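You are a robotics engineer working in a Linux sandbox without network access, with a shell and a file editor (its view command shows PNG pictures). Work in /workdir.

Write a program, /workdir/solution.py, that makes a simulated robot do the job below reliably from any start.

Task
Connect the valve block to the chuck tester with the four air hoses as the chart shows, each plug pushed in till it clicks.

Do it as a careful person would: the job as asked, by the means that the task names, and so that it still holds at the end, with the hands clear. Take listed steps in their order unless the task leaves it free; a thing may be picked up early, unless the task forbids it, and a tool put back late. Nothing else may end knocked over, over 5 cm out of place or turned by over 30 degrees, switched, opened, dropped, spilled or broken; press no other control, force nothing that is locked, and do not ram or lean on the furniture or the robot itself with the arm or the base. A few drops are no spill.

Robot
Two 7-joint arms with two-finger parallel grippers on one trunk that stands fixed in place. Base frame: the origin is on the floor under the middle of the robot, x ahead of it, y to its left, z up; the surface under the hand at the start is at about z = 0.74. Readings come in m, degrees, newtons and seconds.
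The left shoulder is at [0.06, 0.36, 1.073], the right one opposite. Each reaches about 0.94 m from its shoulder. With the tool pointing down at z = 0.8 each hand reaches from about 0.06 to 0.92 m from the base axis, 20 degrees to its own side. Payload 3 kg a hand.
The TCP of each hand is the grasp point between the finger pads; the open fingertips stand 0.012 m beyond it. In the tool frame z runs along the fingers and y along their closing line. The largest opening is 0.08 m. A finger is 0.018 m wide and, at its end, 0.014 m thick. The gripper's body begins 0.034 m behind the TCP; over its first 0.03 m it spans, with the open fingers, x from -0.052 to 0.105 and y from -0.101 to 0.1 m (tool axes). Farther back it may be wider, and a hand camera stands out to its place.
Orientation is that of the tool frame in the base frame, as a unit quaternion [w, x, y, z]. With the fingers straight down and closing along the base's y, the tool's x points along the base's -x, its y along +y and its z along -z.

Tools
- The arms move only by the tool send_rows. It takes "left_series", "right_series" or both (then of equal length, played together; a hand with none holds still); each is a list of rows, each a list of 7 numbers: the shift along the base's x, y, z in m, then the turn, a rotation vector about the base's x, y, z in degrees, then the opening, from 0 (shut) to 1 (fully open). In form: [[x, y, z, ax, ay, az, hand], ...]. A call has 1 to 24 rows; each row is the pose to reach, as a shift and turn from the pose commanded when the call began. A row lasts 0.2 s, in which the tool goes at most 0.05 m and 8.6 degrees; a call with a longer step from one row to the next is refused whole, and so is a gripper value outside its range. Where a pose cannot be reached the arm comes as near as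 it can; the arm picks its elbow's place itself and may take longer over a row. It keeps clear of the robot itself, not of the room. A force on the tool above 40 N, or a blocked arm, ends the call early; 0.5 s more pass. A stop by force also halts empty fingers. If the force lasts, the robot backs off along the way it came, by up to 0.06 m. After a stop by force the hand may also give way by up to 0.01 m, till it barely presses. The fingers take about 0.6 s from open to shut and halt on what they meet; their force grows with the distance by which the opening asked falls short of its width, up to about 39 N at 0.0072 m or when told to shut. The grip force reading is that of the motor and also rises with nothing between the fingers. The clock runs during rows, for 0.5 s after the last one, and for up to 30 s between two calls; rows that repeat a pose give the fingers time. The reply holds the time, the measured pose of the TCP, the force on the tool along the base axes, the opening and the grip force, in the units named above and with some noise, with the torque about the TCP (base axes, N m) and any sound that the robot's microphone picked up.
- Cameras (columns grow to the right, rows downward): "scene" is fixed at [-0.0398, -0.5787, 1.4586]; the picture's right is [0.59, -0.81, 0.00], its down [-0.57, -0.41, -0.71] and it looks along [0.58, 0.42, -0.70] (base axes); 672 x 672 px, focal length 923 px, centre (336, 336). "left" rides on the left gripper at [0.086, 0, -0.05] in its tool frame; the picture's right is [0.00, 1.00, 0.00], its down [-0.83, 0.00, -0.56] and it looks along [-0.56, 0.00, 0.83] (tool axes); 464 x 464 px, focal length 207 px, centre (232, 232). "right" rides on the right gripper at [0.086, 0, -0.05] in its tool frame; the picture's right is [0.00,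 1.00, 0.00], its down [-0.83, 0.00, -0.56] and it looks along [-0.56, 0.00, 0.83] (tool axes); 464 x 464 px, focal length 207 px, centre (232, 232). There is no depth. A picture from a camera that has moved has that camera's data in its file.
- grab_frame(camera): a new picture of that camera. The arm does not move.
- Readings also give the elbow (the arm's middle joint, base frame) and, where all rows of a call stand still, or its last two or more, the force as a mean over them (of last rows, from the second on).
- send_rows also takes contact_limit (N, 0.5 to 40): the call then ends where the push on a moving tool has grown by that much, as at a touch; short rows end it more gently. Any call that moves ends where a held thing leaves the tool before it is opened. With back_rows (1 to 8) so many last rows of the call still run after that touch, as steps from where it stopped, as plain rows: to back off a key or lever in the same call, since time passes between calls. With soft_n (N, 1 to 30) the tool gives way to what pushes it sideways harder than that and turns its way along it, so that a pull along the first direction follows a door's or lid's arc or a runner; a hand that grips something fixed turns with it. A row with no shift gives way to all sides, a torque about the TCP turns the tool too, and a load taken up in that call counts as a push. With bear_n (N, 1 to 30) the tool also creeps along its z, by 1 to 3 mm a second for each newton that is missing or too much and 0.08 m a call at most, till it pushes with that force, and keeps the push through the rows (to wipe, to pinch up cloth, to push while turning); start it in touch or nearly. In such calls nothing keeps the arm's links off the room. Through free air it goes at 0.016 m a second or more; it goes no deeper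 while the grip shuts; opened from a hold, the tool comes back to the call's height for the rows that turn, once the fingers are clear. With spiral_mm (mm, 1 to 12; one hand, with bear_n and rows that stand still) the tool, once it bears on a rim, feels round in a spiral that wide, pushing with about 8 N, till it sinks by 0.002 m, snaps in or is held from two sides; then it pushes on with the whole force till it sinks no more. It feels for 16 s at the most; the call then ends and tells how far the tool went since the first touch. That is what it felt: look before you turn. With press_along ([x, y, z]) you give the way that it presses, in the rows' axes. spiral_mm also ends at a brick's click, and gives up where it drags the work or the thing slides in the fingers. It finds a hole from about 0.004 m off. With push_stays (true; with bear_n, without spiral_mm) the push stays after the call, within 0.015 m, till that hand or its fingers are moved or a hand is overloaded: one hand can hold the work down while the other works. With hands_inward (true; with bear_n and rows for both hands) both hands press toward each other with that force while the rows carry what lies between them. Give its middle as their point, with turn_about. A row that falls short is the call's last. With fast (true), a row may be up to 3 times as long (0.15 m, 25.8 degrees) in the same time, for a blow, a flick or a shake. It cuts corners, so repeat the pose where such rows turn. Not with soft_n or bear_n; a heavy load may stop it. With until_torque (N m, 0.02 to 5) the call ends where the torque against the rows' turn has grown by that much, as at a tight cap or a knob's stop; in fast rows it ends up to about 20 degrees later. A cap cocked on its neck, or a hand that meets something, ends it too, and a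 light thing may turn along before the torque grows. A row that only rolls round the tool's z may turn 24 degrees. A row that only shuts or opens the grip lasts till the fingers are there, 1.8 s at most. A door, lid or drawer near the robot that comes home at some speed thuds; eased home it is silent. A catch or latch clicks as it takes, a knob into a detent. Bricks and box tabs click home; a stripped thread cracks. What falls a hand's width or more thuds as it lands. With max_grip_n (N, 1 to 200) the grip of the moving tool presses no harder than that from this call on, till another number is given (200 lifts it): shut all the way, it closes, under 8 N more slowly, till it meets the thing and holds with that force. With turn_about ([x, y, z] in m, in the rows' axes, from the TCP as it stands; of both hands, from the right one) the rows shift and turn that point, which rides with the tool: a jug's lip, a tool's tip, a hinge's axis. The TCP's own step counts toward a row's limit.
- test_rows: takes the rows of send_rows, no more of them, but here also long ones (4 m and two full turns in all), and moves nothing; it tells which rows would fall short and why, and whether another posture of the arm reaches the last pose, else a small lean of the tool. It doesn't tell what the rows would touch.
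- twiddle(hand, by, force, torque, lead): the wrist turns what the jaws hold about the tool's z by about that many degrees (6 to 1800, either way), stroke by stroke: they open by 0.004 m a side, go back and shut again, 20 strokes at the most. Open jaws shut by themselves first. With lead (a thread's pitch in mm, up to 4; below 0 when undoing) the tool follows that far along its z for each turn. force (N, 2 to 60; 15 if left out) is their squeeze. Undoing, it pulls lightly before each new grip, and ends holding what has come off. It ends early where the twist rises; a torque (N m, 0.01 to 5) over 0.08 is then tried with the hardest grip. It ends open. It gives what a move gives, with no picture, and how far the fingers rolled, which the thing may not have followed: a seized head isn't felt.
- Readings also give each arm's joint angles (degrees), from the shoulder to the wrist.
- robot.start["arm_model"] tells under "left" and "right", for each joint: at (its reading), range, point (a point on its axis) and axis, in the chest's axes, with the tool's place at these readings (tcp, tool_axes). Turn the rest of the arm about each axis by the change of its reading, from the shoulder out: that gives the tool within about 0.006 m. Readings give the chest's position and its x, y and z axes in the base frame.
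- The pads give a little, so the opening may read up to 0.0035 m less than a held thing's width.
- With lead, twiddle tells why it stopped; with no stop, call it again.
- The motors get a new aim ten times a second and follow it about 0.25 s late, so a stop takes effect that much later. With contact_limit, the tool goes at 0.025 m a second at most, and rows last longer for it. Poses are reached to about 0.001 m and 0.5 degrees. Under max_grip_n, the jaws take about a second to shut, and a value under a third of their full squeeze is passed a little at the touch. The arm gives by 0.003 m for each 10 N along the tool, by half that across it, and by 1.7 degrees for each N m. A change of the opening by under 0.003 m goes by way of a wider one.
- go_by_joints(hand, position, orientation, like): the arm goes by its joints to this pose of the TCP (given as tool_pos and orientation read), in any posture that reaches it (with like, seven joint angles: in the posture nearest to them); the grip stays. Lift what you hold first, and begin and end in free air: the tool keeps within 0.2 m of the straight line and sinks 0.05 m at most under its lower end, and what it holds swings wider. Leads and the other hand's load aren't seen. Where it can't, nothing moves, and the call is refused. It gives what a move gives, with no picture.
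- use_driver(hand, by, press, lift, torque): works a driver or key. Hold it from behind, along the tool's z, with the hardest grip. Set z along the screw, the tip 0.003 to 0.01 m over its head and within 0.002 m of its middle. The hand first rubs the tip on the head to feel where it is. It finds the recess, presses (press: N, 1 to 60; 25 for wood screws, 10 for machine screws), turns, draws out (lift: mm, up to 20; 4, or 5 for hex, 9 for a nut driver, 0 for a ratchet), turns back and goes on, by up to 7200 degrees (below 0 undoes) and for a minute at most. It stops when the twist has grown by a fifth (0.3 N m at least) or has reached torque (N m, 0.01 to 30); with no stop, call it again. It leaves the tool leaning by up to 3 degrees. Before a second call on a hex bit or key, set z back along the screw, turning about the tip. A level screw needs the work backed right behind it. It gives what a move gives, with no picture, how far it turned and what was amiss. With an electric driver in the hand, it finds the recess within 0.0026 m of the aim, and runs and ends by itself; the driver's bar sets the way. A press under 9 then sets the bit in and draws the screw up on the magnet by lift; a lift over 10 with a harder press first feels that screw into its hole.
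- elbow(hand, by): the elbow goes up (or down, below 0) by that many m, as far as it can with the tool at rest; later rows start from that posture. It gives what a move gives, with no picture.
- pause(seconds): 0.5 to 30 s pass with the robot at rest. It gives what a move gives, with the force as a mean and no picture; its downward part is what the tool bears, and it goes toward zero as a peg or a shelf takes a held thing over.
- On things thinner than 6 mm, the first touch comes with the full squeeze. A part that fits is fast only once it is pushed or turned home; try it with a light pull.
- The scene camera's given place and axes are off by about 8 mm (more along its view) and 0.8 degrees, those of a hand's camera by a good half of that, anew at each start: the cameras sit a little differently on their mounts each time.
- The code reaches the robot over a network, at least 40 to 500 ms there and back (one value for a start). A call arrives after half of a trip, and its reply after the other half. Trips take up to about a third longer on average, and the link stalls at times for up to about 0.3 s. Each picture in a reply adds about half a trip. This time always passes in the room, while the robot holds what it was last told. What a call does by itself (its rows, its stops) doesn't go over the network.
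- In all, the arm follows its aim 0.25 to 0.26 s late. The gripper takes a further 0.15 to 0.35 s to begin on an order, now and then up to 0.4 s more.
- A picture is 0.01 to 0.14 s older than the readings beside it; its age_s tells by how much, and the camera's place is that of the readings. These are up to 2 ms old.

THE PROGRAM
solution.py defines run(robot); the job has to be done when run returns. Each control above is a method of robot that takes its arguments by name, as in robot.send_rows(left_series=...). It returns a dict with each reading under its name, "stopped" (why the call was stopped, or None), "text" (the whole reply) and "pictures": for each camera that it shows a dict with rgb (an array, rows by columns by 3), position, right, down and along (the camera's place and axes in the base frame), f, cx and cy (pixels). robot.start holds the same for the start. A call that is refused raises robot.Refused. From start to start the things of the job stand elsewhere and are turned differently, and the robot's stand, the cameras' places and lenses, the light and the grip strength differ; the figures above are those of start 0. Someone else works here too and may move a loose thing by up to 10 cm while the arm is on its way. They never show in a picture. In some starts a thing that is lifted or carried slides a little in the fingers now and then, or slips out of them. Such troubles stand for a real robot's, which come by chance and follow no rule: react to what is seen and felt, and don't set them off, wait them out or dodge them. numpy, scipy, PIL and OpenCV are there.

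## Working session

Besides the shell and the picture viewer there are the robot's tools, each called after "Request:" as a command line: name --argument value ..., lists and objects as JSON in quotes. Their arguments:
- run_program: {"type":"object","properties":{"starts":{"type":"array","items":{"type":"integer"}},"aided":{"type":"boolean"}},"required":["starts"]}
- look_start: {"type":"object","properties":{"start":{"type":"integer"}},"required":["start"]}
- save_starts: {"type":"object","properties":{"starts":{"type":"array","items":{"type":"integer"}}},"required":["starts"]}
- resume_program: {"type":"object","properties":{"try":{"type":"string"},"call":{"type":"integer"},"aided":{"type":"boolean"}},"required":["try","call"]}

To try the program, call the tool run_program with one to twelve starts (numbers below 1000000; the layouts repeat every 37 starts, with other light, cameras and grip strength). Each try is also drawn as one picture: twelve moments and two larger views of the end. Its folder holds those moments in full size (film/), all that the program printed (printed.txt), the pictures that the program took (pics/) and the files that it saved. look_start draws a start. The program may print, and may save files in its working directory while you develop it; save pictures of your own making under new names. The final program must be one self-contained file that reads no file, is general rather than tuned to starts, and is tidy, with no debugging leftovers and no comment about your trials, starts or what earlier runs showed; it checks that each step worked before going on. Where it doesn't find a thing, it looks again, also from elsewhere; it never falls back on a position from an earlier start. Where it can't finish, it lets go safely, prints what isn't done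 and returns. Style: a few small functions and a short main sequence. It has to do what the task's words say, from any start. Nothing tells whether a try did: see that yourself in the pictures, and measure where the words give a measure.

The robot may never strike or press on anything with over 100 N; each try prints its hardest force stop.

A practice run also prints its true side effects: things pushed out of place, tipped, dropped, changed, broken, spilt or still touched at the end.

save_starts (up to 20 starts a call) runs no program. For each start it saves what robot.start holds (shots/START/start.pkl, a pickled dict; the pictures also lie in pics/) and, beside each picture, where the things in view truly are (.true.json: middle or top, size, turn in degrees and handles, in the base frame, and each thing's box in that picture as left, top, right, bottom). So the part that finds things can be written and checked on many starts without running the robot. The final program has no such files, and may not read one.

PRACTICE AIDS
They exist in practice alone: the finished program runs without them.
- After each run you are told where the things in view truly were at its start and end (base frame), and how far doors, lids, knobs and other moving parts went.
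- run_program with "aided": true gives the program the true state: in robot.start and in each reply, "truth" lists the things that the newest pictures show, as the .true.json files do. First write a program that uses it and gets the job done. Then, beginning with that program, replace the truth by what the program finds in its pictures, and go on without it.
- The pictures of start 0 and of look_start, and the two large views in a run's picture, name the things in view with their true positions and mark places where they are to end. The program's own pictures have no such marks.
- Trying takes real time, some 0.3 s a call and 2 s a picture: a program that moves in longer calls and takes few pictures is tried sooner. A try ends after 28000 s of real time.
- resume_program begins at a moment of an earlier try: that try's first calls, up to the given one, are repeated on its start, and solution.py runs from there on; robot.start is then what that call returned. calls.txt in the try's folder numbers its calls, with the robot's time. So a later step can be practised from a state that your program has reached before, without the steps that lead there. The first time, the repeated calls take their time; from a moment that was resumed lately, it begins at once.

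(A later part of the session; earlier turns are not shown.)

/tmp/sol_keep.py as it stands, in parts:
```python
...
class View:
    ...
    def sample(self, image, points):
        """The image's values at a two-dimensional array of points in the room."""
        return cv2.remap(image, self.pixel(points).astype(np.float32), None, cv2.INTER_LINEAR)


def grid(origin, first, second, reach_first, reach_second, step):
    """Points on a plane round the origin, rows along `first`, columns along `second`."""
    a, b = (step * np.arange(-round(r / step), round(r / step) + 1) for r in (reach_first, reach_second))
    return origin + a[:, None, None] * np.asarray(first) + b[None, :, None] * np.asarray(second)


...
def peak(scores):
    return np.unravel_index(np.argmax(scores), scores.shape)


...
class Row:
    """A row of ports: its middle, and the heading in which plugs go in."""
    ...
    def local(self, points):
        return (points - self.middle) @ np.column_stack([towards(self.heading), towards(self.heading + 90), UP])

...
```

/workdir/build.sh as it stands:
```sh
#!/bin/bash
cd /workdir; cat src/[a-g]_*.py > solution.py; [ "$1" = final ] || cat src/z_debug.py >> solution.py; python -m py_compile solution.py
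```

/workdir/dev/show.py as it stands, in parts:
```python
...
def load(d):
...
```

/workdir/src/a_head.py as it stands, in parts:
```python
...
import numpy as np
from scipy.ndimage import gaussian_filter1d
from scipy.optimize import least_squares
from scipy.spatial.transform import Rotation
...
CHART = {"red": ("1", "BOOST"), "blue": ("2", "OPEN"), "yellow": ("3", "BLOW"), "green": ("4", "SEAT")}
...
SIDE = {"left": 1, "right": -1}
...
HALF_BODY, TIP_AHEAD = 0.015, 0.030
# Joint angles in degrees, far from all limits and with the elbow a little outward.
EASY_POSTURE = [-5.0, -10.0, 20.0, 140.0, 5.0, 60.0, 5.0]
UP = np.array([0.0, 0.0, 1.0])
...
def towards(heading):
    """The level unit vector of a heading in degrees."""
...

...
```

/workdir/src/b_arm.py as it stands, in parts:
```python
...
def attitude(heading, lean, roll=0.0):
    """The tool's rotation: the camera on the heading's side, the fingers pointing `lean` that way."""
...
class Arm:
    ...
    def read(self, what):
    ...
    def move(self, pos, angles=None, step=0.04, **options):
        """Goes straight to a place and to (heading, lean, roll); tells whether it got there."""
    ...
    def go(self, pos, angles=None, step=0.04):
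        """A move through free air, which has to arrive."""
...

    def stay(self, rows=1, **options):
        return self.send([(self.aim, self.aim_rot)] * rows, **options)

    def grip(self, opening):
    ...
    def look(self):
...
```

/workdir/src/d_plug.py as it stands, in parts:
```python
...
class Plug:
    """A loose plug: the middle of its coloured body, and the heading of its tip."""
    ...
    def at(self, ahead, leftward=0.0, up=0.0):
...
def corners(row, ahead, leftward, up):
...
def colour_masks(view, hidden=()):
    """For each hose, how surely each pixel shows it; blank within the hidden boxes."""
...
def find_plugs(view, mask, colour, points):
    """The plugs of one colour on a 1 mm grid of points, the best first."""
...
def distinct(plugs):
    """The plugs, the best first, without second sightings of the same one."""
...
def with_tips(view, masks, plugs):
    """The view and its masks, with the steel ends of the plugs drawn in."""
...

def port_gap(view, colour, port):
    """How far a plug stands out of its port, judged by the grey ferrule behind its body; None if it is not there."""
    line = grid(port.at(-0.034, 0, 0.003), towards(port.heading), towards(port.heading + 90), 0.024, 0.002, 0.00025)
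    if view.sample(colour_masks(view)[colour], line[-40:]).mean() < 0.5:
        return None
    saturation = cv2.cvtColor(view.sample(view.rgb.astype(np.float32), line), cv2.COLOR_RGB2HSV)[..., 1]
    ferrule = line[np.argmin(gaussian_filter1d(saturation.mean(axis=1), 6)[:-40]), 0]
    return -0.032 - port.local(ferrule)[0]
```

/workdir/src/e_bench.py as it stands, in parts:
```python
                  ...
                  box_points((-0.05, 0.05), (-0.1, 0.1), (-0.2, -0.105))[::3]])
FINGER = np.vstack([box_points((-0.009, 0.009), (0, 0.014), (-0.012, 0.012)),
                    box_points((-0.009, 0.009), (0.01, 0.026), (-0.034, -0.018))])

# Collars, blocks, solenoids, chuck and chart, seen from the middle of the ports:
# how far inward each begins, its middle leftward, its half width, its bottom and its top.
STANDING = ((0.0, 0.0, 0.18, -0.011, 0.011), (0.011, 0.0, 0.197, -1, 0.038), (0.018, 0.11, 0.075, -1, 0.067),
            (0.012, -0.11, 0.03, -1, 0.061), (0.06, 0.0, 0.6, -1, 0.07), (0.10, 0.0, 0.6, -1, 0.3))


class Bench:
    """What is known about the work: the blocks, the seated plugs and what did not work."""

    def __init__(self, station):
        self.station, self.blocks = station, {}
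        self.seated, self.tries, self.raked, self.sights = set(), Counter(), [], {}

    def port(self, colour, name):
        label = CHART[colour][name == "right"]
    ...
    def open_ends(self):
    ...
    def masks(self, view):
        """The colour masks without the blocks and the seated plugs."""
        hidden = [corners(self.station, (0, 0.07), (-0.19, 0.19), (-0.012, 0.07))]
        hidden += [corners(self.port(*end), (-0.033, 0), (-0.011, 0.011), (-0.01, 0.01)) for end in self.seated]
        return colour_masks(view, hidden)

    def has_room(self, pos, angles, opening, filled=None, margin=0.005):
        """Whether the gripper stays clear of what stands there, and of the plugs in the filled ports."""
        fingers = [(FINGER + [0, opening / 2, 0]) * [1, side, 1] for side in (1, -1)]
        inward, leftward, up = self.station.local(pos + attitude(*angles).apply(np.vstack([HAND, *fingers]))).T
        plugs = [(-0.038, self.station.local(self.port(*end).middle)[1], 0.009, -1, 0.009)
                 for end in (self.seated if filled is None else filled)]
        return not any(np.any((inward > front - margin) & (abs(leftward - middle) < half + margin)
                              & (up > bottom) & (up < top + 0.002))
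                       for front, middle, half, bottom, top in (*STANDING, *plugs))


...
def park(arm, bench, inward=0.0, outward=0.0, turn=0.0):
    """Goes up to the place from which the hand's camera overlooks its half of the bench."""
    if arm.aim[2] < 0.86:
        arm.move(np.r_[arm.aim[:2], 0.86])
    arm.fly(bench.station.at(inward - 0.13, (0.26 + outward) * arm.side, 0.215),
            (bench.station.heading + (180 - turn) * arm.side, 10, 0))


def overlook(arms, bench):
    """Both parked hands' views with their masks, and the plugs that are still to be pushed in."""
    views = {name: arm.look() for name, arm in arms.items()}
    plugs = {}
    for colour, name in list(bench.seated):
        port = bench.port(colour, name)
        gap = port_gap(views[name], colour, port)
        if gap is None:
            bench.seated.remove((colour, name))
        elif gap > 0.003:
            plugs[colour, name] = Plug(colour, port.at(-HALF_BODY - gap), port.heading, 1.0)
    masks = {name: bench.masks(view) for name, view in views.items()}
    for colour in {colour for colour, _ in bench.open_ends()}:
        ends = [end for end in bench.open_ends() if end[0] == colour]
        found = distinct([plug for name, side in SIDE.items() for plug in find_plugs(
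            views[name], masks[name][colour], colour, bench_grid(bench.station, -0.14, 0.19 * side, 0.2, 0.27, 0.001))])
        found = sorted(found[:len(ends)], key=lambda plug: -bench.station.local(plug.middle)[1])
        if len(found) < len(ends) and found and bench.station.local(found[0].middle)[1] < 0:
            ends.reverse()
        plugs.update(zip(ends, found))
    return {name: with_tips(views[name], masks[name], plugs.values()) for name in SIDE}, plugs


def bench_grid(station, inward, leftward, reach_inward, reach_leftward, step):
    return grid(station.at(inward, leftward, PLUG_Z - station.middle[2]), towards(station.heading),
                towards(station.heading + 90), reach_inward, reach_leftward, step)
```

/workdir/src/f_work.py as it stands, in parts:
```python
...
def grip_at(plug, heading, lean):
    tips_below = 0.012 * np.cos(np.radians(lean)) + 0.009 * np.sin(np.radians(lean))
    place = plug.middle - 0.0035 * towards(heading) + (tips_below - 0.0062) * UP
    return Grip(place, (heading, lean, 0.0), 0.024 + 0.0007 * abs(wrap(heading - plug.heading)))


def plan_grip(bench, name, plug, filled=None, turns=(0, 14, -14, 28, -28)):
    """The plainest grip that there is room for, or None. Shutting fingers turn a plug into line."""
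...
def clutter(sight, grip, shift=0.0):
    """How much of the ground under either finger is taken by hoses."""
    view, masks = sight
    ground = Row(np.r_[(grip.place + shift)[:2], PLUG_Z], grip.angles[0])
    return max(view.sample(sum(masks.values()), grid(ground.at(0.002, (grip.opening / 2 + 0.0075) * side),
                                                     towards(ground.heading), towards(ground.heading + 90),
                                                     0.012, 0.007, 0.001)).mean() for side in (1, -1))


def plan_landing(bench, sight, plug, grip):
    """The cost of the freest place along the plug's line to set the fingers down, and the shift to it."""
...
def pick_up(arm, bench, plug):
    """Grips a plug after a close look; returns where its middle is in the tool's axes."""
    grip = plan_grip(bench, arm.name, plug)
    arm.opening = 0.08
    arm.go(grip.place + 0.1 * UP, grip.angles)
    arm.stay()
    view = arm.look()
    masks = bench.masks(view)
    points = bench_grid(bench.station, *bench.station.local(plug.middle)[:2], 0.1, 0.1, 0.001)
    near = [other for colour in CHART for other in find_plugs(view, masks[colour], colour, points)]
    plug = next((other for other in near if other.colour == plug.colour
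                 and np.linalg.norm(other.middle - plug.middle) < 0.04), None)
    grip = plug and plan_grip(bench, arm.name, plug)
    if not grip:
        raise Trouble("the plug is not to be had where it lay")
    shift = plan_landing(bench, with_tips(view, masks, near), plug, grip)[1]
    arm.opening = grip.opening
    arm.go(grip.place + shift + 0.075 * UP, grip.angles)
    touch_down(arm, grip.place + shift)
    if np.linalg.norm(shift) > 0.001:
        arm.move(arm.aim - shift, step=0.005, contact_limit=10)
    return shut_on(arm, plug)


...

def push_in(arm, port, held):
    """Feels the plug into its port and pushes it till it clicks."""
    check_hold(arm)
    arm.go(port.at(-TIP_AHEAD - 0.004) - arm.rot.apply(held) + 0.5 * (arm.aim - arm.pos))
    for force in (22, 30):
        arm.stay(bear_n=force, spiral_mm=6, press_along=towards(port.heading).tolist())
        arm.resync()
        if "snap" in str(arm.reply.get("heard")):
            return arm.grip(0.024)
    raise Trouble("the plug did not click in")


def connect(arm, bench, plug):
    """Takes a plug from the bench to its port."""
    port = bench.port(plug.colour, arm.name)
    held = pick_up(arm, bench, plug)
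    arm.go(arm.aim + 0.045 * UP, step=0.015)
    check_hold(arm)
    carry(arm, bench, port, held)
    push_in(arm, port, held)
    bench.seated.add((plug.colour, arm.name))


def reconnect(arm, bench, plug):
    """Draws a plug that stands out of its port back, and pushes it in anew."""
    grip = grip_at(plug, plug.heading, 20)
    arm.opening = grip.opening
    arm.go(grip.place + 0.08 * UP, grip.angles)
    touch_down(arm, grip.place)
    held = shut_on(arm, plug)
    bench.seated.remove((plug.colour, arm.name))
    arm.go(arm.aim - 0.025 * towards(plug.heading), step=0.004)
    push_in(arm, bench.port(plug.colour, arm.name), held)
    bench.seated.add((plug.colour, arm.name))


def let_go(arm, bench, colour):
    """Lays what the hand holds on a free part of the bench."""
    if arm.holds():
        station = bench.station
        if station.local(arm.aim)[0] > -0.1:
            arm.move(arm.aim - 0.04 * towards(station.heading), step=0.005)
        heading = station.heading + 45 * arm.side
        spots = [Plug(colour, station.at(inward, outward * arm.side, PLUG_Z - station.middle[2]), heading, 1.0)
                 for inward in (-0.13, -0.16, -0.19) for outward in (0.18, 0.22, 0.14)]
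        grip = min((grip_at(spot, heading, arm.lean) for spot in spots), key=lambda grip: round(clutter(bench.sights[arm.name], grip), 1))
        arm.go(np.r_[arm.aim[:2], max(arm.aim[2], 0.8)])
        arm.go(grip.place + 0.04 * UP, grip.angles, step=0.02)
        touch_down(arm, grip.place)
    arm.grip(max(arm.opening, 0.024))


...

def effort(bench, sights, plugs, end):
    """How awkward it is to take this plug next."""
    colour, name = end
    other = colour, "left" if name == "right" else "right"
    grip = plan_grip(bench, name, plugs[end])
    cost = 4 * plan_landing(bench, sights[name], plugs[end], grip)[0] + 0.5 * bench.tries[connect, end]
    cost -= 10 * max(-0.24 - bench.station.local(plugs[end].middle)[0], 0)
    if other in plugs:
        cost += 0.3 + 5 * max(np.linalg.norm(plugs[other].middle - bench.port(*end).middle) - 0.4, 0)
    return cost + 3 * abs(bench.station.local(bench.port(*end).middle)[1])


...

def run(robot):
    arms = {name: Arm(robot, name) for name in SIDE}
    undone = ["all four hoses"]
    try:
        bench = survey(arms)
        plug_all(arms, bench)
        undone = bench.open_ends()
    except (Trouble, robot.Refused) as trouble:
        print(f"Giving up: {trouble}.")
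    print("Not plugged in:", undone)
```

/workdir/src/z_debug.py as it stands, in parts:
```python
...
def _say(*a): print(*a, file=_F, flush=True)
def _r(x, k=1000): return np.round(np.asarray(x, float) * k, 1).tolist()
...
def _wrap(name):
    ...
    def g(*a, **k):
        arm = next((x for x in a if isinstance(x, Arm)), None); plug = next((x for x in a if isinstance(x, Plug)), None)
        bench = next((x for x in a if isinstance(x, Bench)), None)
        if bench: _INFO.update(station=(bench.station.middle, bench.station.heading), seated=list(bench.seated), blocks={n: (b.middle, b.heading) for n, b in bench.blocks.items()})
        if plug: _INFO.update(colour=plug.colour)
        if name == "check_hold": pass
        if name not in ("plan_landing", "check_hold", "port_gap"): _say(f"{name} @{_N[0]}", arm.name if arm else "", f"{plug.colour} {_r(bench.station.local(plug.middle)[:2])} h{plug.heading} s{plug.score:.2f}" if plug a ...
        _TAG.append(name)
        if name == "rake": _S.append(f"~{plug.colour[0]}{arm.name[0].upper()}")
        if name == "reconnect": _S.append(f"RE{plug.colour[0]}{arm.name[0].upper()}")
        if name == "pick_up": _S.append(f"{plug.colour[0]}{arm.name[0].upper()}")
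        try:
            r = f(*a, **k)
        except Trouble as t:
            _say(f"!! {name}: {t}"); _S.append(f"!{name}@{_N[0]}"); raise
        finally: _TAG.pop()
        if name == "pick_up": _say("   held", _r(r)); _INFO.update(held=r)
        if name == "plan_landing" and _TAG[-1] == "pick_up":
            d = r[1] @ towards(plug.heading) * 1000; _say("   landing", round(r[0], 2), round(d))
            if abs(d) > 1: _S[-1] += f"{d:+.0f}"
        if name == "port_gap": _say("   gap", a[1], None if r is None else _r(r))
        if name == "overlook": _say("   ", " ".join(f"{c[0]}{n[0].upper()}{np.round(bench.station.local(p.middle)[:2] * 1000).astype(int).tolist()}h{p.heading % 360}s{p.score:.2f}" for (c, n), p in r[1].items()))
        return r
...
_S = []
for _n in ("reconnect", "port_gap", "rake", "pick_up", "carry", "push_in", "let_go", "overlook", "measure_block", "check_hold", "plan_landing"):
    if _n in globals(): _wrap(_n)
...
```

View /workdir/v/a.png

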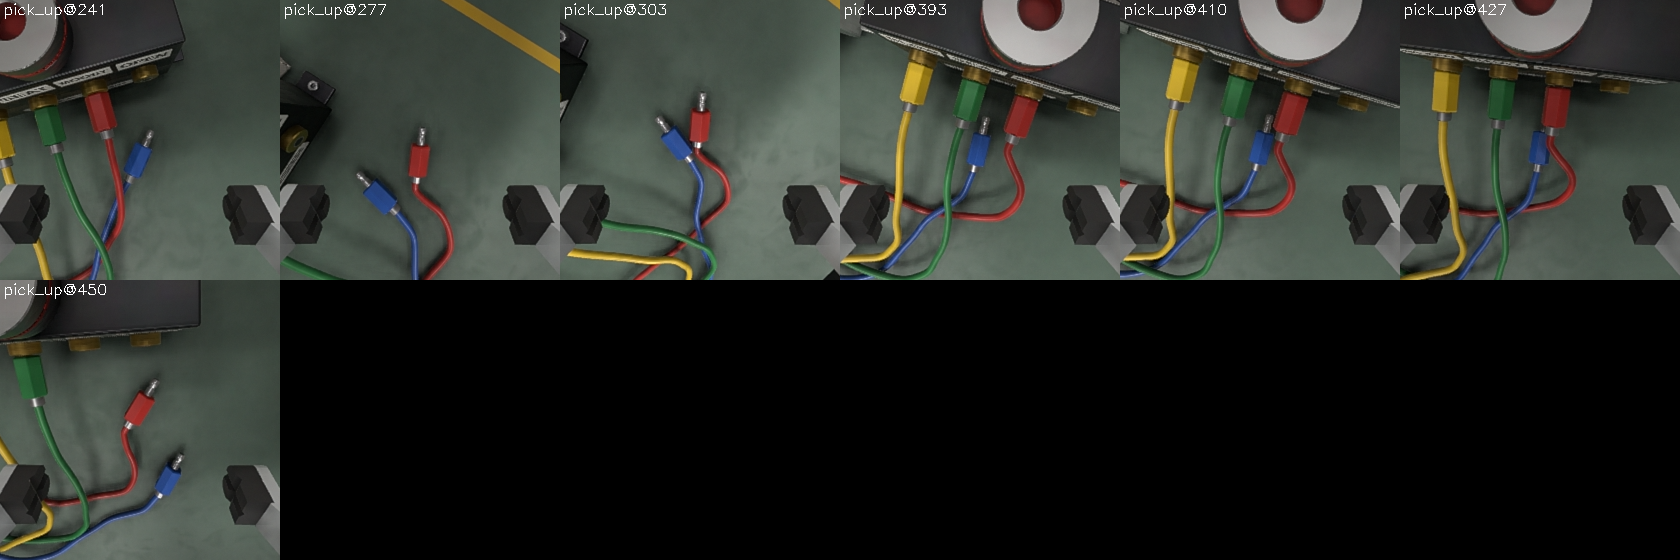

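```bash
cd /workdir; cat > dev/ed.py <<'E'
def sub(f,a,b):
    f='src/'+f; s=open(f).read(); assert a in s,(f,a); open(f,'w').write(s.replace(a,b))
def between(f,a,b,new):
    f='src/'+f; s=open(f).read(); i=s.index(a); j=s.index(b,i) if b else len(s); open(f,'w').write(s[:i]+new+s[j:])
E
python - <<'E'
exec(open('dev/ed.py').read())
between('d_plug.py','def port_gap',None,'''def port_gap(view, colour, port):
    """How far a plug stands out of its port, judged by the rear end of its body; None if it is not there."""
    line = grid(port.at(-0.032, 0, 0.004), -towards(port.heading), towards(port.heading + 90), 0.016, 0.002, 0.00025)
    filled = view.sample(colour_masks(view)[colour], line).mean(axis=1) > 0.5
    behind = -2 * HALF_BODY - port.local(line[:, 0])[:, 0]
    if filled[behind < -0.004].mean() < 0.4:
        return None
    return behind[(behind > -0.004) & ~filled].min(initial=0.015)


''')
sub('a_head.py','from scipy.ndimage import gaussian_filter1d\n','')
between('e_bench.py','# Collars, blocks','class Bench','''# Collars, blocks, solenoids, chuck and chart, seen from the middle of the ports:
# how far inward each begins, its middle leftward, its half width and its top.
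STANDING = ((0.0, 0.11, 0.07, 0.011), (0.0, -0.11, 0.07, 0.011), (0.011, 0.0, 0.197, 0.038),
            (0.018, 0.11, 0.075, 0.067), (0.012, -0.11, 0.03, 0.061), (0.06, 0.0, 0.6, 0.07), (0.10, 0.0, 0.6, 0.3))


''')
sub('e_bench.py','0.009, -1, 0.009)','0.009, 0.009)')
sub('e_bench.py','''        return not any(np.any((inward > front - margin) & (abs(leftward - middle) < half + margin)
                              & (up > bottom) & (up < top + 0.002))
                       for front, middle, half, bottom, top in (*STANDING, *plugs))''','''        return not any(np.any((inward > front - margin) & (abs(leftward - middle) < half + margin) & (up < top + 0.002))
                       for front, middle, half, top in (*STANDING, *plugs))''')
sub('e_bench.py','''        self.seated, self.tries, self.raked, self.sights = set(), Counter(), [], {}''','''        self.clicked, self.seated = set(), set()
        self.tries, self.raked, self.sights = Counter(), [], {}''')
between('e_bench.py','def overlook','def bench_grid','''def check_ports(bench, views):
    """Notes which of the clicked plugs are seen in their ports; returns those that stand out."""
    gaps = {end: port_gap(views[end[1]], end[0], bench.port(*end)) for end in bench.clicked}
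    bench.seated = {end for end, gap in gaps.items() if gap is not None}
    return {end: Plug(end[0], bench.port(*end).at(-HALF_BODY - gaps[end]), bench.station.heading, 1.0)
            for end in bench.seated if gaps[end] > 0.003}


def loose_plugs(bench, views):
    """The loose plugs by colour and block, and both views with their masks."""
    masks, plugs = {name: bench.masks(view) for name, view in views.items()}, {}
    for colour in CHART:
        ends = [end for end in bench.open_ends() if end[0] == colour]
        found = [plug for name, side in SIDE.items() if ends for plug in find_plugs(
            views[name], masks[name][colour], colour, bench_grid(bench.station, -0.14, 0.19 * side, 0.2, 0.27, 0.001))]
        found = sorted(distinct(found)[:len(ends)], key=lambda plug: -bench.station.local(plug.middle)[1])
        if 0 < len(found) < len(ends) and bench.station.local(found[0].middle)[1] < 0:
            ends.reverse()
        plugs.update(zip(ends, found))
    return plugs, {name: with_tips(views[name], masks[name], plugs.values()) for name in SIDE}


def overlook(arms, bench):
    """The plugs that are still to be pushed in. While one is missing, looks from other places too."""
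    views = {name: arm.look() for name, arm in arms.items()}
    standing_out = check_ports(bench, views)
    plugs, bench.sights = loose_plugs(bench, views)
    for vantage in VANTAGES:
        if len(plugs) == len(bench.open_ends()):
            break
        for name, arm in arms.items():
            park(arm, bench, *vantage)
            views[name] = arm.look()
            park(arm, bench)
        plugs = max(plugs, loose_plugs(bench, views)[0], key=len)
    return {**plugs, **standing_out}


''')
sub('e_bench.py','class Bench:','''# Other places to look from: how far inward and outward of the usual one, and the turn of the hand.
VANTAGES = ((-0.07, 0.08, 0), (0.05, -0.1, 25), (0.03, 0.1, -25))


class Bench:''')
sub('e_bench.py','hidden = [corners(self.station, (0, 0.07), (-0.19, 0.19), (-0.012, 0.07))]','hidden = [corners(self.station, (0, 0.09), (-0.19, 0.19), (-0.012, 0.07))]')
sub('f_work.py','0.0035 * towards(heading)','0.006 * towards(heading)')
sub('f_work.py','ground.at(0.002, (grip','ground.at(0.003, (grip')
sub('b_arm.py','    def stay(','''    def above(self, place, angles, height):
        """That much over a place, and further ahead where the wrist would come too near the shoulder."""
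        pos = place + height * UP
        shoulder = SHOULDER * [1, self.side, 1] + attitude(*angles).apply([0, 0, WRIST_BEHIND])
        pos[0] = max(pos[0], shoulder[0] + np.sqrt(max(0.295 ** 2 - np.sum((pos - shoulder)[1:] ** 2), 0)))
        return pos

    def stay(''')
sub('a_head.py','# Joint angles','SHOULDER, WRIST_BEHIND = np.array([0.06, 0.36, 1.073]), 0.207\n# Joint angles')
sub('f_work.py','arm.go(grip.place + 0.1 * UP, grip.angles)','arm.go(arm.above(grip.place, grip.angles, 0.1), grip.angles)')
sub('f_work.py','arm.go(grip.place + shift + 0.075 * UP, grip.angles)','arm.go(arm.above(grip.place + shift, grip.angles, 0.075), grip.angles)')
sub('f_work.py','arm.go(arm.aim + 0.045 * UP, step=0.015)','arm.go(arm.above(arm.aim, (arm.heading, arm.lean), 0.045), step=0.015)')
sub('e_bench.py','arm.move(np.r_[arm.aim[:2], 0.86])','arm.move(arm.above(arm.aim, (arm.heading, arm.lean), 0.86 - arm.aim[2]))')
sub('f_work.py','''    push_in(arm, port, held)
    bench.seated.add((plug.colour, arm.name))''','''    push_in(arm, port, held)
    bench.clicked.add((plug.colour, arm.name))''')
sub('f_work.py','    bench.seated.remove((plug.colour, arm.name))','    bench.clicked.remove((plug.colour, arm.name))')
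sub('f_work.py','    bench.seated.add((plug.colour, arm.name))','    bench.clicked.add((plug.colour, arm.name))')
sub('f_work.py','for inward in (-0.13, -0.16, -0.19) for outward in (0.18, 0.22, 0.14)]','for inward in (-0.14, -0.17, -0.11) for outward in (0.23, 0.2, 0.26)]')
between('f_work.py','def effort','def run','''def swept(bench, plug, name):
    """How much of the other loose hoses lies where this one will be drawn along; their plugs count most."""
    view, masks = bench.sights[name]
    points = bench_grid(bench.station, -0.15, 0.0, 0.18, 0.33, 0.003)
    from_plug, from_port = (np.linalg.norm((points - thing.middle)[..., :2], axis=2)
                            for thing in (plug, bench.port(plug.colour, name)))
    own = (view.sample(masks[plug.colour], points) > 0.5) & (from_plug < 0.3)
    own[peak(-from_plug)] = own[peak(-from_port)] = True
    area = cv2.fillConvexPoly(np.zeros(own.shape), cv2.convexHull(cv2.findNonZero(own.astype(np.uint8))), 1)
    others = sum(view.sample(masks[colour], points) for colour in {end[0] for end in bench.open_ends()} - {plug.colour})
    others = others + np.zeros(own.shape)
    return 0.0015 * np.sum(cv2.dilate(area, np.ones((7, 7))) * (others + 6 * cv2.erode(others, np.ones((3, 3)))))


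def effort(bench, plugs, end):
    """How awkward it is to take this plug next."""
    colour, name = end
    plug, port = plugs[end], bench.port(*end).middle
    cost = plan_landing(bench, bench.sights[name], plug, plan_grip(bench, name, plug))[0] + swept(bench, plug, name)
    other = plugs.get((colour, "left" if name == "right" else "right"))
    if other:
        cost += 0.15 + 2 * max(np.linalg.norm(other.middle - port) - 0.4, 0)
    return cost + np.linalg.norm(plug.middle - port) + 0.2 * max(bench.tries[connect, end] - 1, 0)


def next_step(bench, plugs):
    """What to do next, and with which plug."""
    for end in bench.seated & set(plugs):
        return reconnect, end
    stuck = [end for end in plugs if not plan_grip(bench, end[1], plugs[end])]
    tight = [end for end in plugs if end in stuck or not bench.seated
             and not plan_grip(bench, end[1], plugs[end], bench.open_ends(), (0, 14, -14))]
    to_rake = [end for end in tight if bench.tries[rake, end] < 3 or len(stuck) == len(plugs)]
    if to_rake:
        return rake, min(to_rake, key=lambda end: (bench.tries[rake, end], bench.station.local(plugs[end].middle)[0]))
    return connect, min((end for end in plugs if end not in stuck), key=lambda end: effort(bench, plugs, end))


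def plug_all(arms, bench):
    """Works until every plug is seen home in its port, or nothing more can be done."""
    for _ in range(40):
        plugs = overlook(arms, bench)
        if not plugs:
            return
        step, end = next_step(bench, plugs)
        arm = arms[end[1]]
        bench.tries[step, end] += 1
        try:
            step(arm, bench, plugs[end])
        except Trouble as trouble:
            print(f"Trying again with the {end[0]} hose: {trouble}.")
            let_go(arm, bench, end[0])
        park(arm, bench)


''')
sub('z_debug.py','for (c, n), p in r[1].items()','for (c, n), p in r.items()')
sub('z_debug.py','''        if name == "port_gap": _say("   gap", a[1], None if r is None else _r(r))''','''        if name == "port_gap" and (r is None or abs(r) > 0.0015): _say("   gap", a[1], None if r is None else _r(r))
        if name == "effort": _say("   effort", a[2], round(r, 2))''')
sub('z_debug.py','"check_hold", "port_gap")','"check_hold", "port_gap", "effort")')
sub('z_debug.py','("reconnect", "port_gap",','("reconnect", "effort", "port_gap",')
sub('z_debug.py','def run(robot):','''_print = print
def print(*a, **k):
    if "file" in k or not str(a[0]).startswith("Trying"): _print(*a, **k)
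def run(robot):''')
E
./build.sh; cat > dev/seat_dbg.py <<'E'
import sys; sys.argv=sys.argv[:2]; pat=sys.argv[1]
__name__='x'; exec(open('dev/show.py').read())
import glob
G=[]
for d in sorted(glob.glob(pat)):
    L=load(d); O=[e for e in L if e['tag']=='overlook']
    for e in O:
        b=Bench(Row(*e['info']['station'])); b.blocks={n:Row(*v) for n,v in e['info']['blocks'].items()}
        if np.linalg.norm(b.station.local(e['pos'])-[-0.13,0.26*SIDE[e['arm']],0.215])>0.01: continue
        for c,n in sorted(e['info']['seated']):
            if n!=e['arm']: continue
            g=port_gap(e['view'],c,b.port(c,n))
            if g is None or g>0.0022: print(d[5:],e['n'],c,n,g and round(g*1000,1),end=' | ')
            else: G.append(g*1000)
print(); print(len(G),np.percentile(G,[0,1,10,50,90,99,100]).round(1))
E
python dev/seat_dbg.py 'runs/01[48]_*'
```

```text
014_start0 112 yellow right 2.8 | 014_start0 136 yellow right 2.5 | 014_start0 160 yellow right 2.5 | 014_start0 185 yellow right 3.0 | 014_start0 209 yellow right 3.0 | 014_start0 233 yellow right 3.3 | 018_start13 265 red right None | 018_start2 402 red right None | 018_start2 434 green right None | 
777 [-3.8 -3.5 -2.7 -2.  -1.  -0.   0.7]
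```

```bash
cd /workdir && ls && wc -l src/*.py && cat src/a_head.py src/b_arm.py
```

```text
__pycache__
build.sh
dev
pics
runs
shots
solution.py
src
start0
v
   39 src/a_head.py
  103 src/b_arm.py
  134 src/c_view.py
   94 src/d_plug.py
  146 src/e_bench.py
  257 src/f_work.py
   15 src/t_prof.py
   18 src/t_survey.py
   74 src/z_debug.py
  880 total
"""Connects the valve block to the chuck tester with four air hoses."""
from collections import Counter
from dataclasses import dataclass

import cv2
import numpy as np
from scipy.optimize import least_squares
from scipy.spatial.transform import Rotation

# The chart: valve port and tester port of each hose. Labels run from the robot's left.
CHART = {"red": ("1", "BOOST"), "blue": ("2", "OPEN"), "yellow": ("3", "BLOW"), "green": ("4", "SEAT")}
LABELS = {"left": ("1", "2", "3", "4"), "right": ("BLOW", "SEAT", "BOOST", "OPEN")}
SIDE = {"left": 1, "right": -1}
# Hue in degrees, and the saturation at the edge of a hose against the bench.
TINTS = {"red": (2, 0.45), "yellow": (46, 0.54), "green": (132, 0.33), "blue": (220, 0.42)}

# Sizes in m.
BENCH_Z, PLUG_Z = 0.74, 0.748
PORT_HEIGHT, PORT_PITCH, BLOCK_OFFSET, RING_RADIUS = 0.045, 0.04, 0.11, 0.0043
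HALF_BODY, TIP_AHEAD = 0.015, 0.030
SHOULDER, WRIST_BEHIND = np.array([0.06, 0.36, 1.073]), 0.207
# Joint angles in degrees, far from all limits and with the elbow a little outward.
EASY_POSTURE = [-5.0, -10.0, 20.0, 140.0, 5.0, 60.0, 5.0]
UP = np.array([0.0, 0.0, 1.0])


class Trouble(Exception):
    """A step did not work."""


def towards(heading):
    """The level unit vector of a heading in degrees."""
    return np.array([np.cos(np.radians(heading)), np.sin(np.radians(heading)), 0.0])


def wrap(angle, middle=0.0):
    return (angle - middle + 180.0) % 360.0 - 180.0 + middle


# ---------------------------------------------------------------- arms

def attitude(heading, lean, roll=0.0):
    """The tool's rotation: the camera on the heading's side, the fingers pointing `lean` that way."""
    return Rotation.from_euler("ZYX", [heading, -lean, 180.0 + roll], degrees=True)


class Arm:
    """One arm with its camera. Keeps the commanded pose, from which rows are counted."""

    def __init__(self, robot, name):
        self.robot, self.name, self.side = robot, name, SIDE[name]
        self.reply = robot.start
        self.opening = self.read("width")
        self.mount = np.zeros(6)
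        self.heading = 180.0 * self.side
        self.resync()

    def read(self, what):
        return np.array(self.reply[f"{self.name}_{what}"], float)

    @property
    def pos(self):
        return self.read("tool_pos")

    @property
    def rot(self):
        return Rotation.from_quat(np.roll(self.read("orientation"), -1))

    def resync(self):
        """Takes the measured pose as the commanded one."""
        self.aim, self.aim_rot = self.pos, self.rot
        heading, pitch, roll = self.rot.as_euler("ZYX", degrees=True)
        self.heading, self.lean, self.roll = wrap(heading, self.heading), -pitch, wrap(roll - 180.0)

    def send(self, poses, **options):
        """Plays (position, rotation) pairs as rows; tells whether they all ran."""
        rows = [[*(pos - self.aim), *(rot * self.aim_rot.inv()).as_rotvec(degrees=True),
                 min(self.opening / 0.08, 1.0)] for pos, rot in poses]
        self.reply = self.robot.send_rows(**{f"{self.name}_series": np.array(rows).tolist()}, **options)
        self.aim, self.aim_rot = poses[-1]
        return not self.reply["stopped"]

    def move(self, pos, angles=None, step=0.04, **options):
        """Goes straight to a place and to (heading, lean, roll); tells whether it got there."""
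        start = np.r_[self.aim, self.heading, self.lean, self.roll]
        end = np.r_[pos, start[3:] if angles is None else angles]
        way = end - start
        count = int(max(np.linalg.norm(way[:3]) / step, np.linalg.norm(way[3:]) / 7.0)) + 1
        points = np.linspace(start, end, count + 1)[1:]
        for part in np.array_split(points, (count + 23) // 24):
            ran = self.send([(p[:3], attitude(*p[3:])) for p in part], **options)
            self.heading, self.lean, self.roll = part[-1, 3:]
            turn_left = np.degrees((self.rot * self.aim_rot.inv()).magnitude())
            if not ran or np.linalg.norm(self.pos - self.aim) > 0.012 or turn_left > 4.0:
                self.resync()
                return False
        return True

    def go(self, pos, angles=None, step=0.04):
        """A move through free air, which has to arrive."""
        if not self.move(pos, angles, step):
            raise Trouble(f"the {self.name} hand did not reach {np.round(pos, 3)}")

    def fly(self, pos, angles):
        """A move high above the bench, ended by the joints where they have strayed towards their limits."""
        if not self.move(pos, angles):
            self.move(pos)
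        elif np.all(abs(self.read("joint angles") - EASY_POSTURE)[:6] < 35):
            return
        try:
            self.reply = self.robot.go_by_joints(hand=self.name, position=pos.tolist(), like=EASY_POSTURE,
                                                 orientation=np.roll(attitude(*angles).as_quat(), 1).tolist())
        except self.robot.Refused as refusal:
            raise Trouble(f"the {self.name} hand did not get clear") from refusal
        self.heading = angles[0]
        self.resync()

    def above(self, place, angles, height):
        """That much over a place, and further ahead where the wrist would come too near the shoulder."""
        pos = place + height * UP
        shoulder = SHOULDER * [1, self.side, 1] + attitude(*angles).apply([0, 0, WRIST_BEHIND])
        pos[0] = max(pos[0], shoulder[0] + np.sqrt(max(0.295 ** 2 - np.sum((pos - shoulder)[1:] ** 2), 0)))
        return pos

    def stay(self, rows=1, **options):
        return self.send([(self.aim, self.aim_rot)] * rows, **options)

    def grip(self, opening):
        self.opening = opening
        self.stay(3)

    def holds(self):
        """Whether the fingers are shut on something as wide as a plug."""
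        return self.opening == 0 and 0.0135 < self.read("width") < 0.0195

    def snap(self):
        return self.robot.grab_frame(camera=self.name)["pictures"][self.name]

    def look(self):
        return View(self.snap(), self.mount)
```

```bash
cd /workdir && cat src/c_view.py src/d_plug.py
```

```text
# ---------------------------------------------------------------- pictures

class View:
    """A picture with its camera, corrected by the error of the camera's mount (shift, turn)."""

    def __init__(self, picture, mount):
        axes = np.column_stack([picture[k] for k in ("right", "down", "along")])
        self.rgb, self.f = np.asarray(picture["rgb"]), picture["f"]
        self.centre = np.array([picture["cx"], picture["cy"]]) - 0.5
        self.pos = picture["position"] + axes @ mount[:3]
        self.axes = axes @ Rotation.from_rotvec(mount[3:]).as_matrix()

    def pixel(self, points):
        local = (points - self.pos) @ self.axes
        return self.centre + self.f * local[..., :2] / np.maximum(local[..., 2:], 1e-3)

    def sample(self, image, points):
        """The image's values at a two-dimensional array of points in the room."""
        return cv2.remap(image, self.pixel(points).astype(np.float32), None, cv2.INTER_LINEAR)


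def grid(origin, first, second, reach_first, reach_second, step):
    """Points on a plane round the origin, rows along `first`, columns along `second`."""
    a, b = (step * np.arange(-round(r / step), round(r / step) + 1) for r in (reach_first, reach_second))
    return origin + a[:, None, None] * np.asarray(first) + b[None, :, None] * np.asarray(second)


def mean_over(image, weights):
    return cv2.filter2D(image, -1, weights / weights.sum())


def peak(scores):
    return np.unravel_index(np.argmax(scores), scores.shape)


# ---------------------------------------------------------------- the two blocks

@dataclass
class Row:
    """A row of ports: its middle, and the heading in which plugs go in."""
    middle: np.ndarray
    heading: float

    def at(self, inward, leftward=0.0, up=0.0):
        return self.middle + inward * towards(self.heading) + leftward * towards(self.heading + 90) + up * UP

    def local(self, points):
        return (points - self.middle) @ np.column_stack([towards(self.heading), towards(self.heading + 90), UP])

    def ports(self):
        return np.array([self.at(0, k * PORT_PITCH) for k in (1.5, 0.5, -0.5, -1.5)])

    def block(self, name):
        return Row(self.at(0, SIDE[name] * BLOCK_OFFSET), self.heading)


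def brass(rgb):
    hue, saturation, value = cv2.split(cv2.cvtColor(rgb, cv2.COLOR_RGB2HSV))
    return ((hue > 12) & (hue < 34) & (saturation > 105) & (value > 30)).astype(np.float32)


def spot_station(views):
    """The row of all eight brass collars, roughly, or None."""
    best, step = (0.45, None), 0.002
    comb = np.zeros((7, 201), np.float32)
    for name in SIDE:
        for port in Row(np.zeros(3), 0).block(name).ports():
            k = 100 + round(port[1] / step)
            comb[:, k - 3:k + 4] += 1
            comb[:, k - 12:k - 7] -= 0.7
            comb[:, k + 8:k + 13] -= 0.7
    comb /= comb[comb > 0].sum()
    masks = [brass(view.rgb) for view in views]
    for heading in range(-16, 17, 2):
        points = grid([0.62, 0, BENCH_Z + PORT_HEIGHT], towards(heading), towards(heading + 90), 0.25, 0.6, step)
        seen = sum(view.sample(np.ones_like(mask), points) for view, mask in zip(views, masks))
        found = sum(view.sample(mask, points) for view, mask in zip(views, masks))
        scores = cv2.filter2D(found / np.maximum(seen, 1), -1, comb)
        if scores.max() > best[0]:
            best = scores.max(), Row(points[peak(scores)], heading)
    return best[1]


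def spot_rings(view, block, reach):
    """Pixels of the steel rings round a block's four holes, as (index, pixel)."""
    step, half = 0.00025, 32
    a, b = step * np.mgrid[-half:half + 1, -half:half + 1]
    radius = np.hypot(a, b)
    ring, hole = np.exp(-((radius - RING_RADIUS) / 0.0006) ** 2), radius < 0.0033
    collar = (radius > 0.0055) & (radius < 0.0075)
    quarters = [a > abs(b), -a > abs(b), b > abs(a), -b > abs(a)]
    red, _, blue = cv2.split(view.rgb.astype(np.float32))

    def contrast(patch, bright, dark):
        steps = [mean_over(patch, bright * q) - mean_over(patch, dark * q) for q in quarters]
        return np.prod(np.maximum(steps, 0), axis=0) ** 0.25

    rings = []
    for k, port in enumerate(block.ports()):
        points = grid(port, UP, towards(block.heading + 90), reach + half * step, reach + half * step, step)
        score = (contrast(view.sample(blue, points), ring, hole | collar)
                 * contrast(view.sample((red - blue) / (red + blue + 20), points), collar, hole) ** 2)
        inner = np.s_[half:-half, half:-half]
        if score[inner].max() > 0.1:
            rings.append((k, view.pixel(points[inner][peak(score[inner])])))
    return rings


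def fit_block(pictures, block):
    """The block's row and the camera's mount error that fit the rings in the pictures, or None."""
    def unpack(x):
        return Row(x[6:9], np.degrees(x[9])), x[:6]

    def misses(x):
        ports, views = unpack(x)[0].ports(), [View(picture, x[:6]) for picture in pictures]
        return np.array([views[i].pixel(ports[k]) - pixel for i, k, pixel in rings]).reshape(-1, 2)

    def errors(x):
        return np.r_[(misses(x) * weights[:, None]).ravel(), 0.15 * x[:6] / np.repeat([0.004, 0.008], 3),
                     0.15 * (x[8] - BENCH_Z - PORT_HEIGHT) / 0.0003]

    x = np.r_[np.zeros(6), block.middle, np.radians(block.heading)]
    for count, reach, tolerances in ((3, 0.019, (100, 10, 3, 1.5)), (None, 0.014, (10, 3, 1.5)),
                                     (None, 0.003, (2, 1, 0.5))):
        rings = [(i, k, pixel) for i, picture in enumerate(pictures[:count])
                 for k, pixel in spot_rings(View(picture, x[:6]), unpack(x)[0], reach)]
        if len(rings) < 6:
            return None
        for tolerance in tolerances:
            weights = 1 / np.hypot(1, np.hypot(*misses(x).T) / tolerance)
            x = least_squares(errors, x, method="lm").x
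    return unpack(x) if np.sum(np.hypot(*misses(x).T) < 0.7) >= 3.3 * len(pictures) else None


# ---------------------------------------------------------------- plugs

@dataclass
class Plug:
    """A loose plug: the middle of its coloured body, and the heading of its tip."""
    colour: str
    middle: np.ndarray
    heading: float
    score: float

    def at(self, ahead, leftward=0.0, up=0.0):
        return Row(self.middle, self.heading).at(ahead, leftward, up)


def corners(row, ahead, leftward, up):
    return np.array([row.at(a, b, c) for a in ahead for b in leftward for c in up])


def outline(view, points):
    return cv2.convexHull(view.pixel(points).round().astype(np.int32))


def colour_masks(view, hidden=()):
    """For each hose, how surely each pixel shows it; blank within the hidden boxes."""
    hue, saturation, value = cv2.split(cv2.cvtColor(view.rgb.astype(np.float32), cv2.COLOR_RGB2HSV))
    saturation[value < 35] = 0
    for box in hidden:
        cv2.fillConvexPoly(saturation, outline(view, box), 0)
    return {colour: np.clip(0.5 + (saturation - edge) / 0.12, 0, 1) * (abs(wrap(hue - middle)) < 22)
            for colour, (middle, edge) in TINTS.items()}


def plug_pattern(step):
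    """Weights for a plug's outline, tip in the last rows, with its hose behind."""
    ahead, aside, _ = grid(np.zeros(3), [1, 0, 0], [0, 1, 0], 0.036, 0.016, step).transpose(2, 0, 1)
    along, across = abs(ahead), abs(aside)
    parts = ((1.0, (along < 0.015) & (across < 0.009)),
             (-0.5, (along < 0.015) & (across > 0.009) & (across < 0.014)),
             (-0.4, (along > 0.015) & (along < 0.020) & (across < 0.009)),
             (-0.2, (ahead > 0.023) & (across < 0.005)),
             (0.2, (ahead < -0.023) & (across < 0.005)))
    pattern = sum(weight * part / part.sum() for weight, part in parts).astype(np.float32)
    return cv2.GaussianBlur(pattern, (0, 0), 0.001 / step)


def match_plug(view, mask, colour, near, headings, reach, step):
    """The plug that fits the mask best near a place."""
    pattern, fits = plug_pattern(step), []
    for heading in headings:
        points = grid(near, towards(heading), towards(heading + 90), 0.036 + reach, 0.016 + reach, step)
        scores = cv2.matchTemplate(view.sample(mask, points), pattern, cv2.TM_CCORR)
        middle = points[tuple(np.add(peak(scores), np.array(pattern.shape) // 2))]
        fits.append(Plug(colour, middle, heading, scores.max()))
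    return max(fits, key=lambda plug: plug.score)


def find_plugs(view, mask, colour, points):
    """The plugs of one colour on a 1 mm grid of points, the best first."""
    filled = cv2.GaussianBlur(view.sample(mask, points), (0, 0), 5)
    plugs = []
    while filled.max() > 0.65 and len(plugs) < 30:
        spot = peak(filled)
        rough = match_plug(view, mask, colour, points[spot], range(0, 360, 15), 0.01, 0.001)
        plugs.append(match_plug(view, mask, colour, rough.middle, rough.heading + np.arange(-10, 11), 0.002, 0.0004))
        cv2.circle(filled, (int(spot[1]), int(spot[0])), 18, 0, -1)
    return distinct([plug for plug in plugs if plug.score > 0.62])


def distinct(plugs):
    """The plugs, the best first, without second sightings of the same one."""
    kept = []
    for plug in sorted(plugs, key=lambda plug: -plug.score):
        if all(np.linalg.norm(plug.middle - other.middle) > 0.055 for other in kept):
            kept.append(plug)
    return kept


def with_tips(view, masks, plugs):
    """The view and its masks, with the steel ends of the plugs drawn in."""
    for plug in plugs:
        cv2.fillConvexPoly(masks[plug.colour], outline(view, corners(plug, (-0.022, 0.03), (-0.004, 0.004), (0,))), 1)
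    return view, masks


def port_gap(view, colour, port):
    """How far a plug stands out of its port, judged by the rear end of its body; None if it is not there."""
    line = grid(port.at(-0.032, 0, 0.004), -towards(port.heading), towards(port.heading + 90), 0.016, 0.002, 0.00025)
    filled = view.sample(colour_masks(view)[colour], line).mean(axis=1) > 0.5
    behind = -2 * HALF_BODY - port.local(line[:, 0])[:, 0]
    if filled[behind < -0.004].mean() < 0.4:
        return None
    return behind[(behind > -0.004) & ~filled].min(initial=0.015)
```

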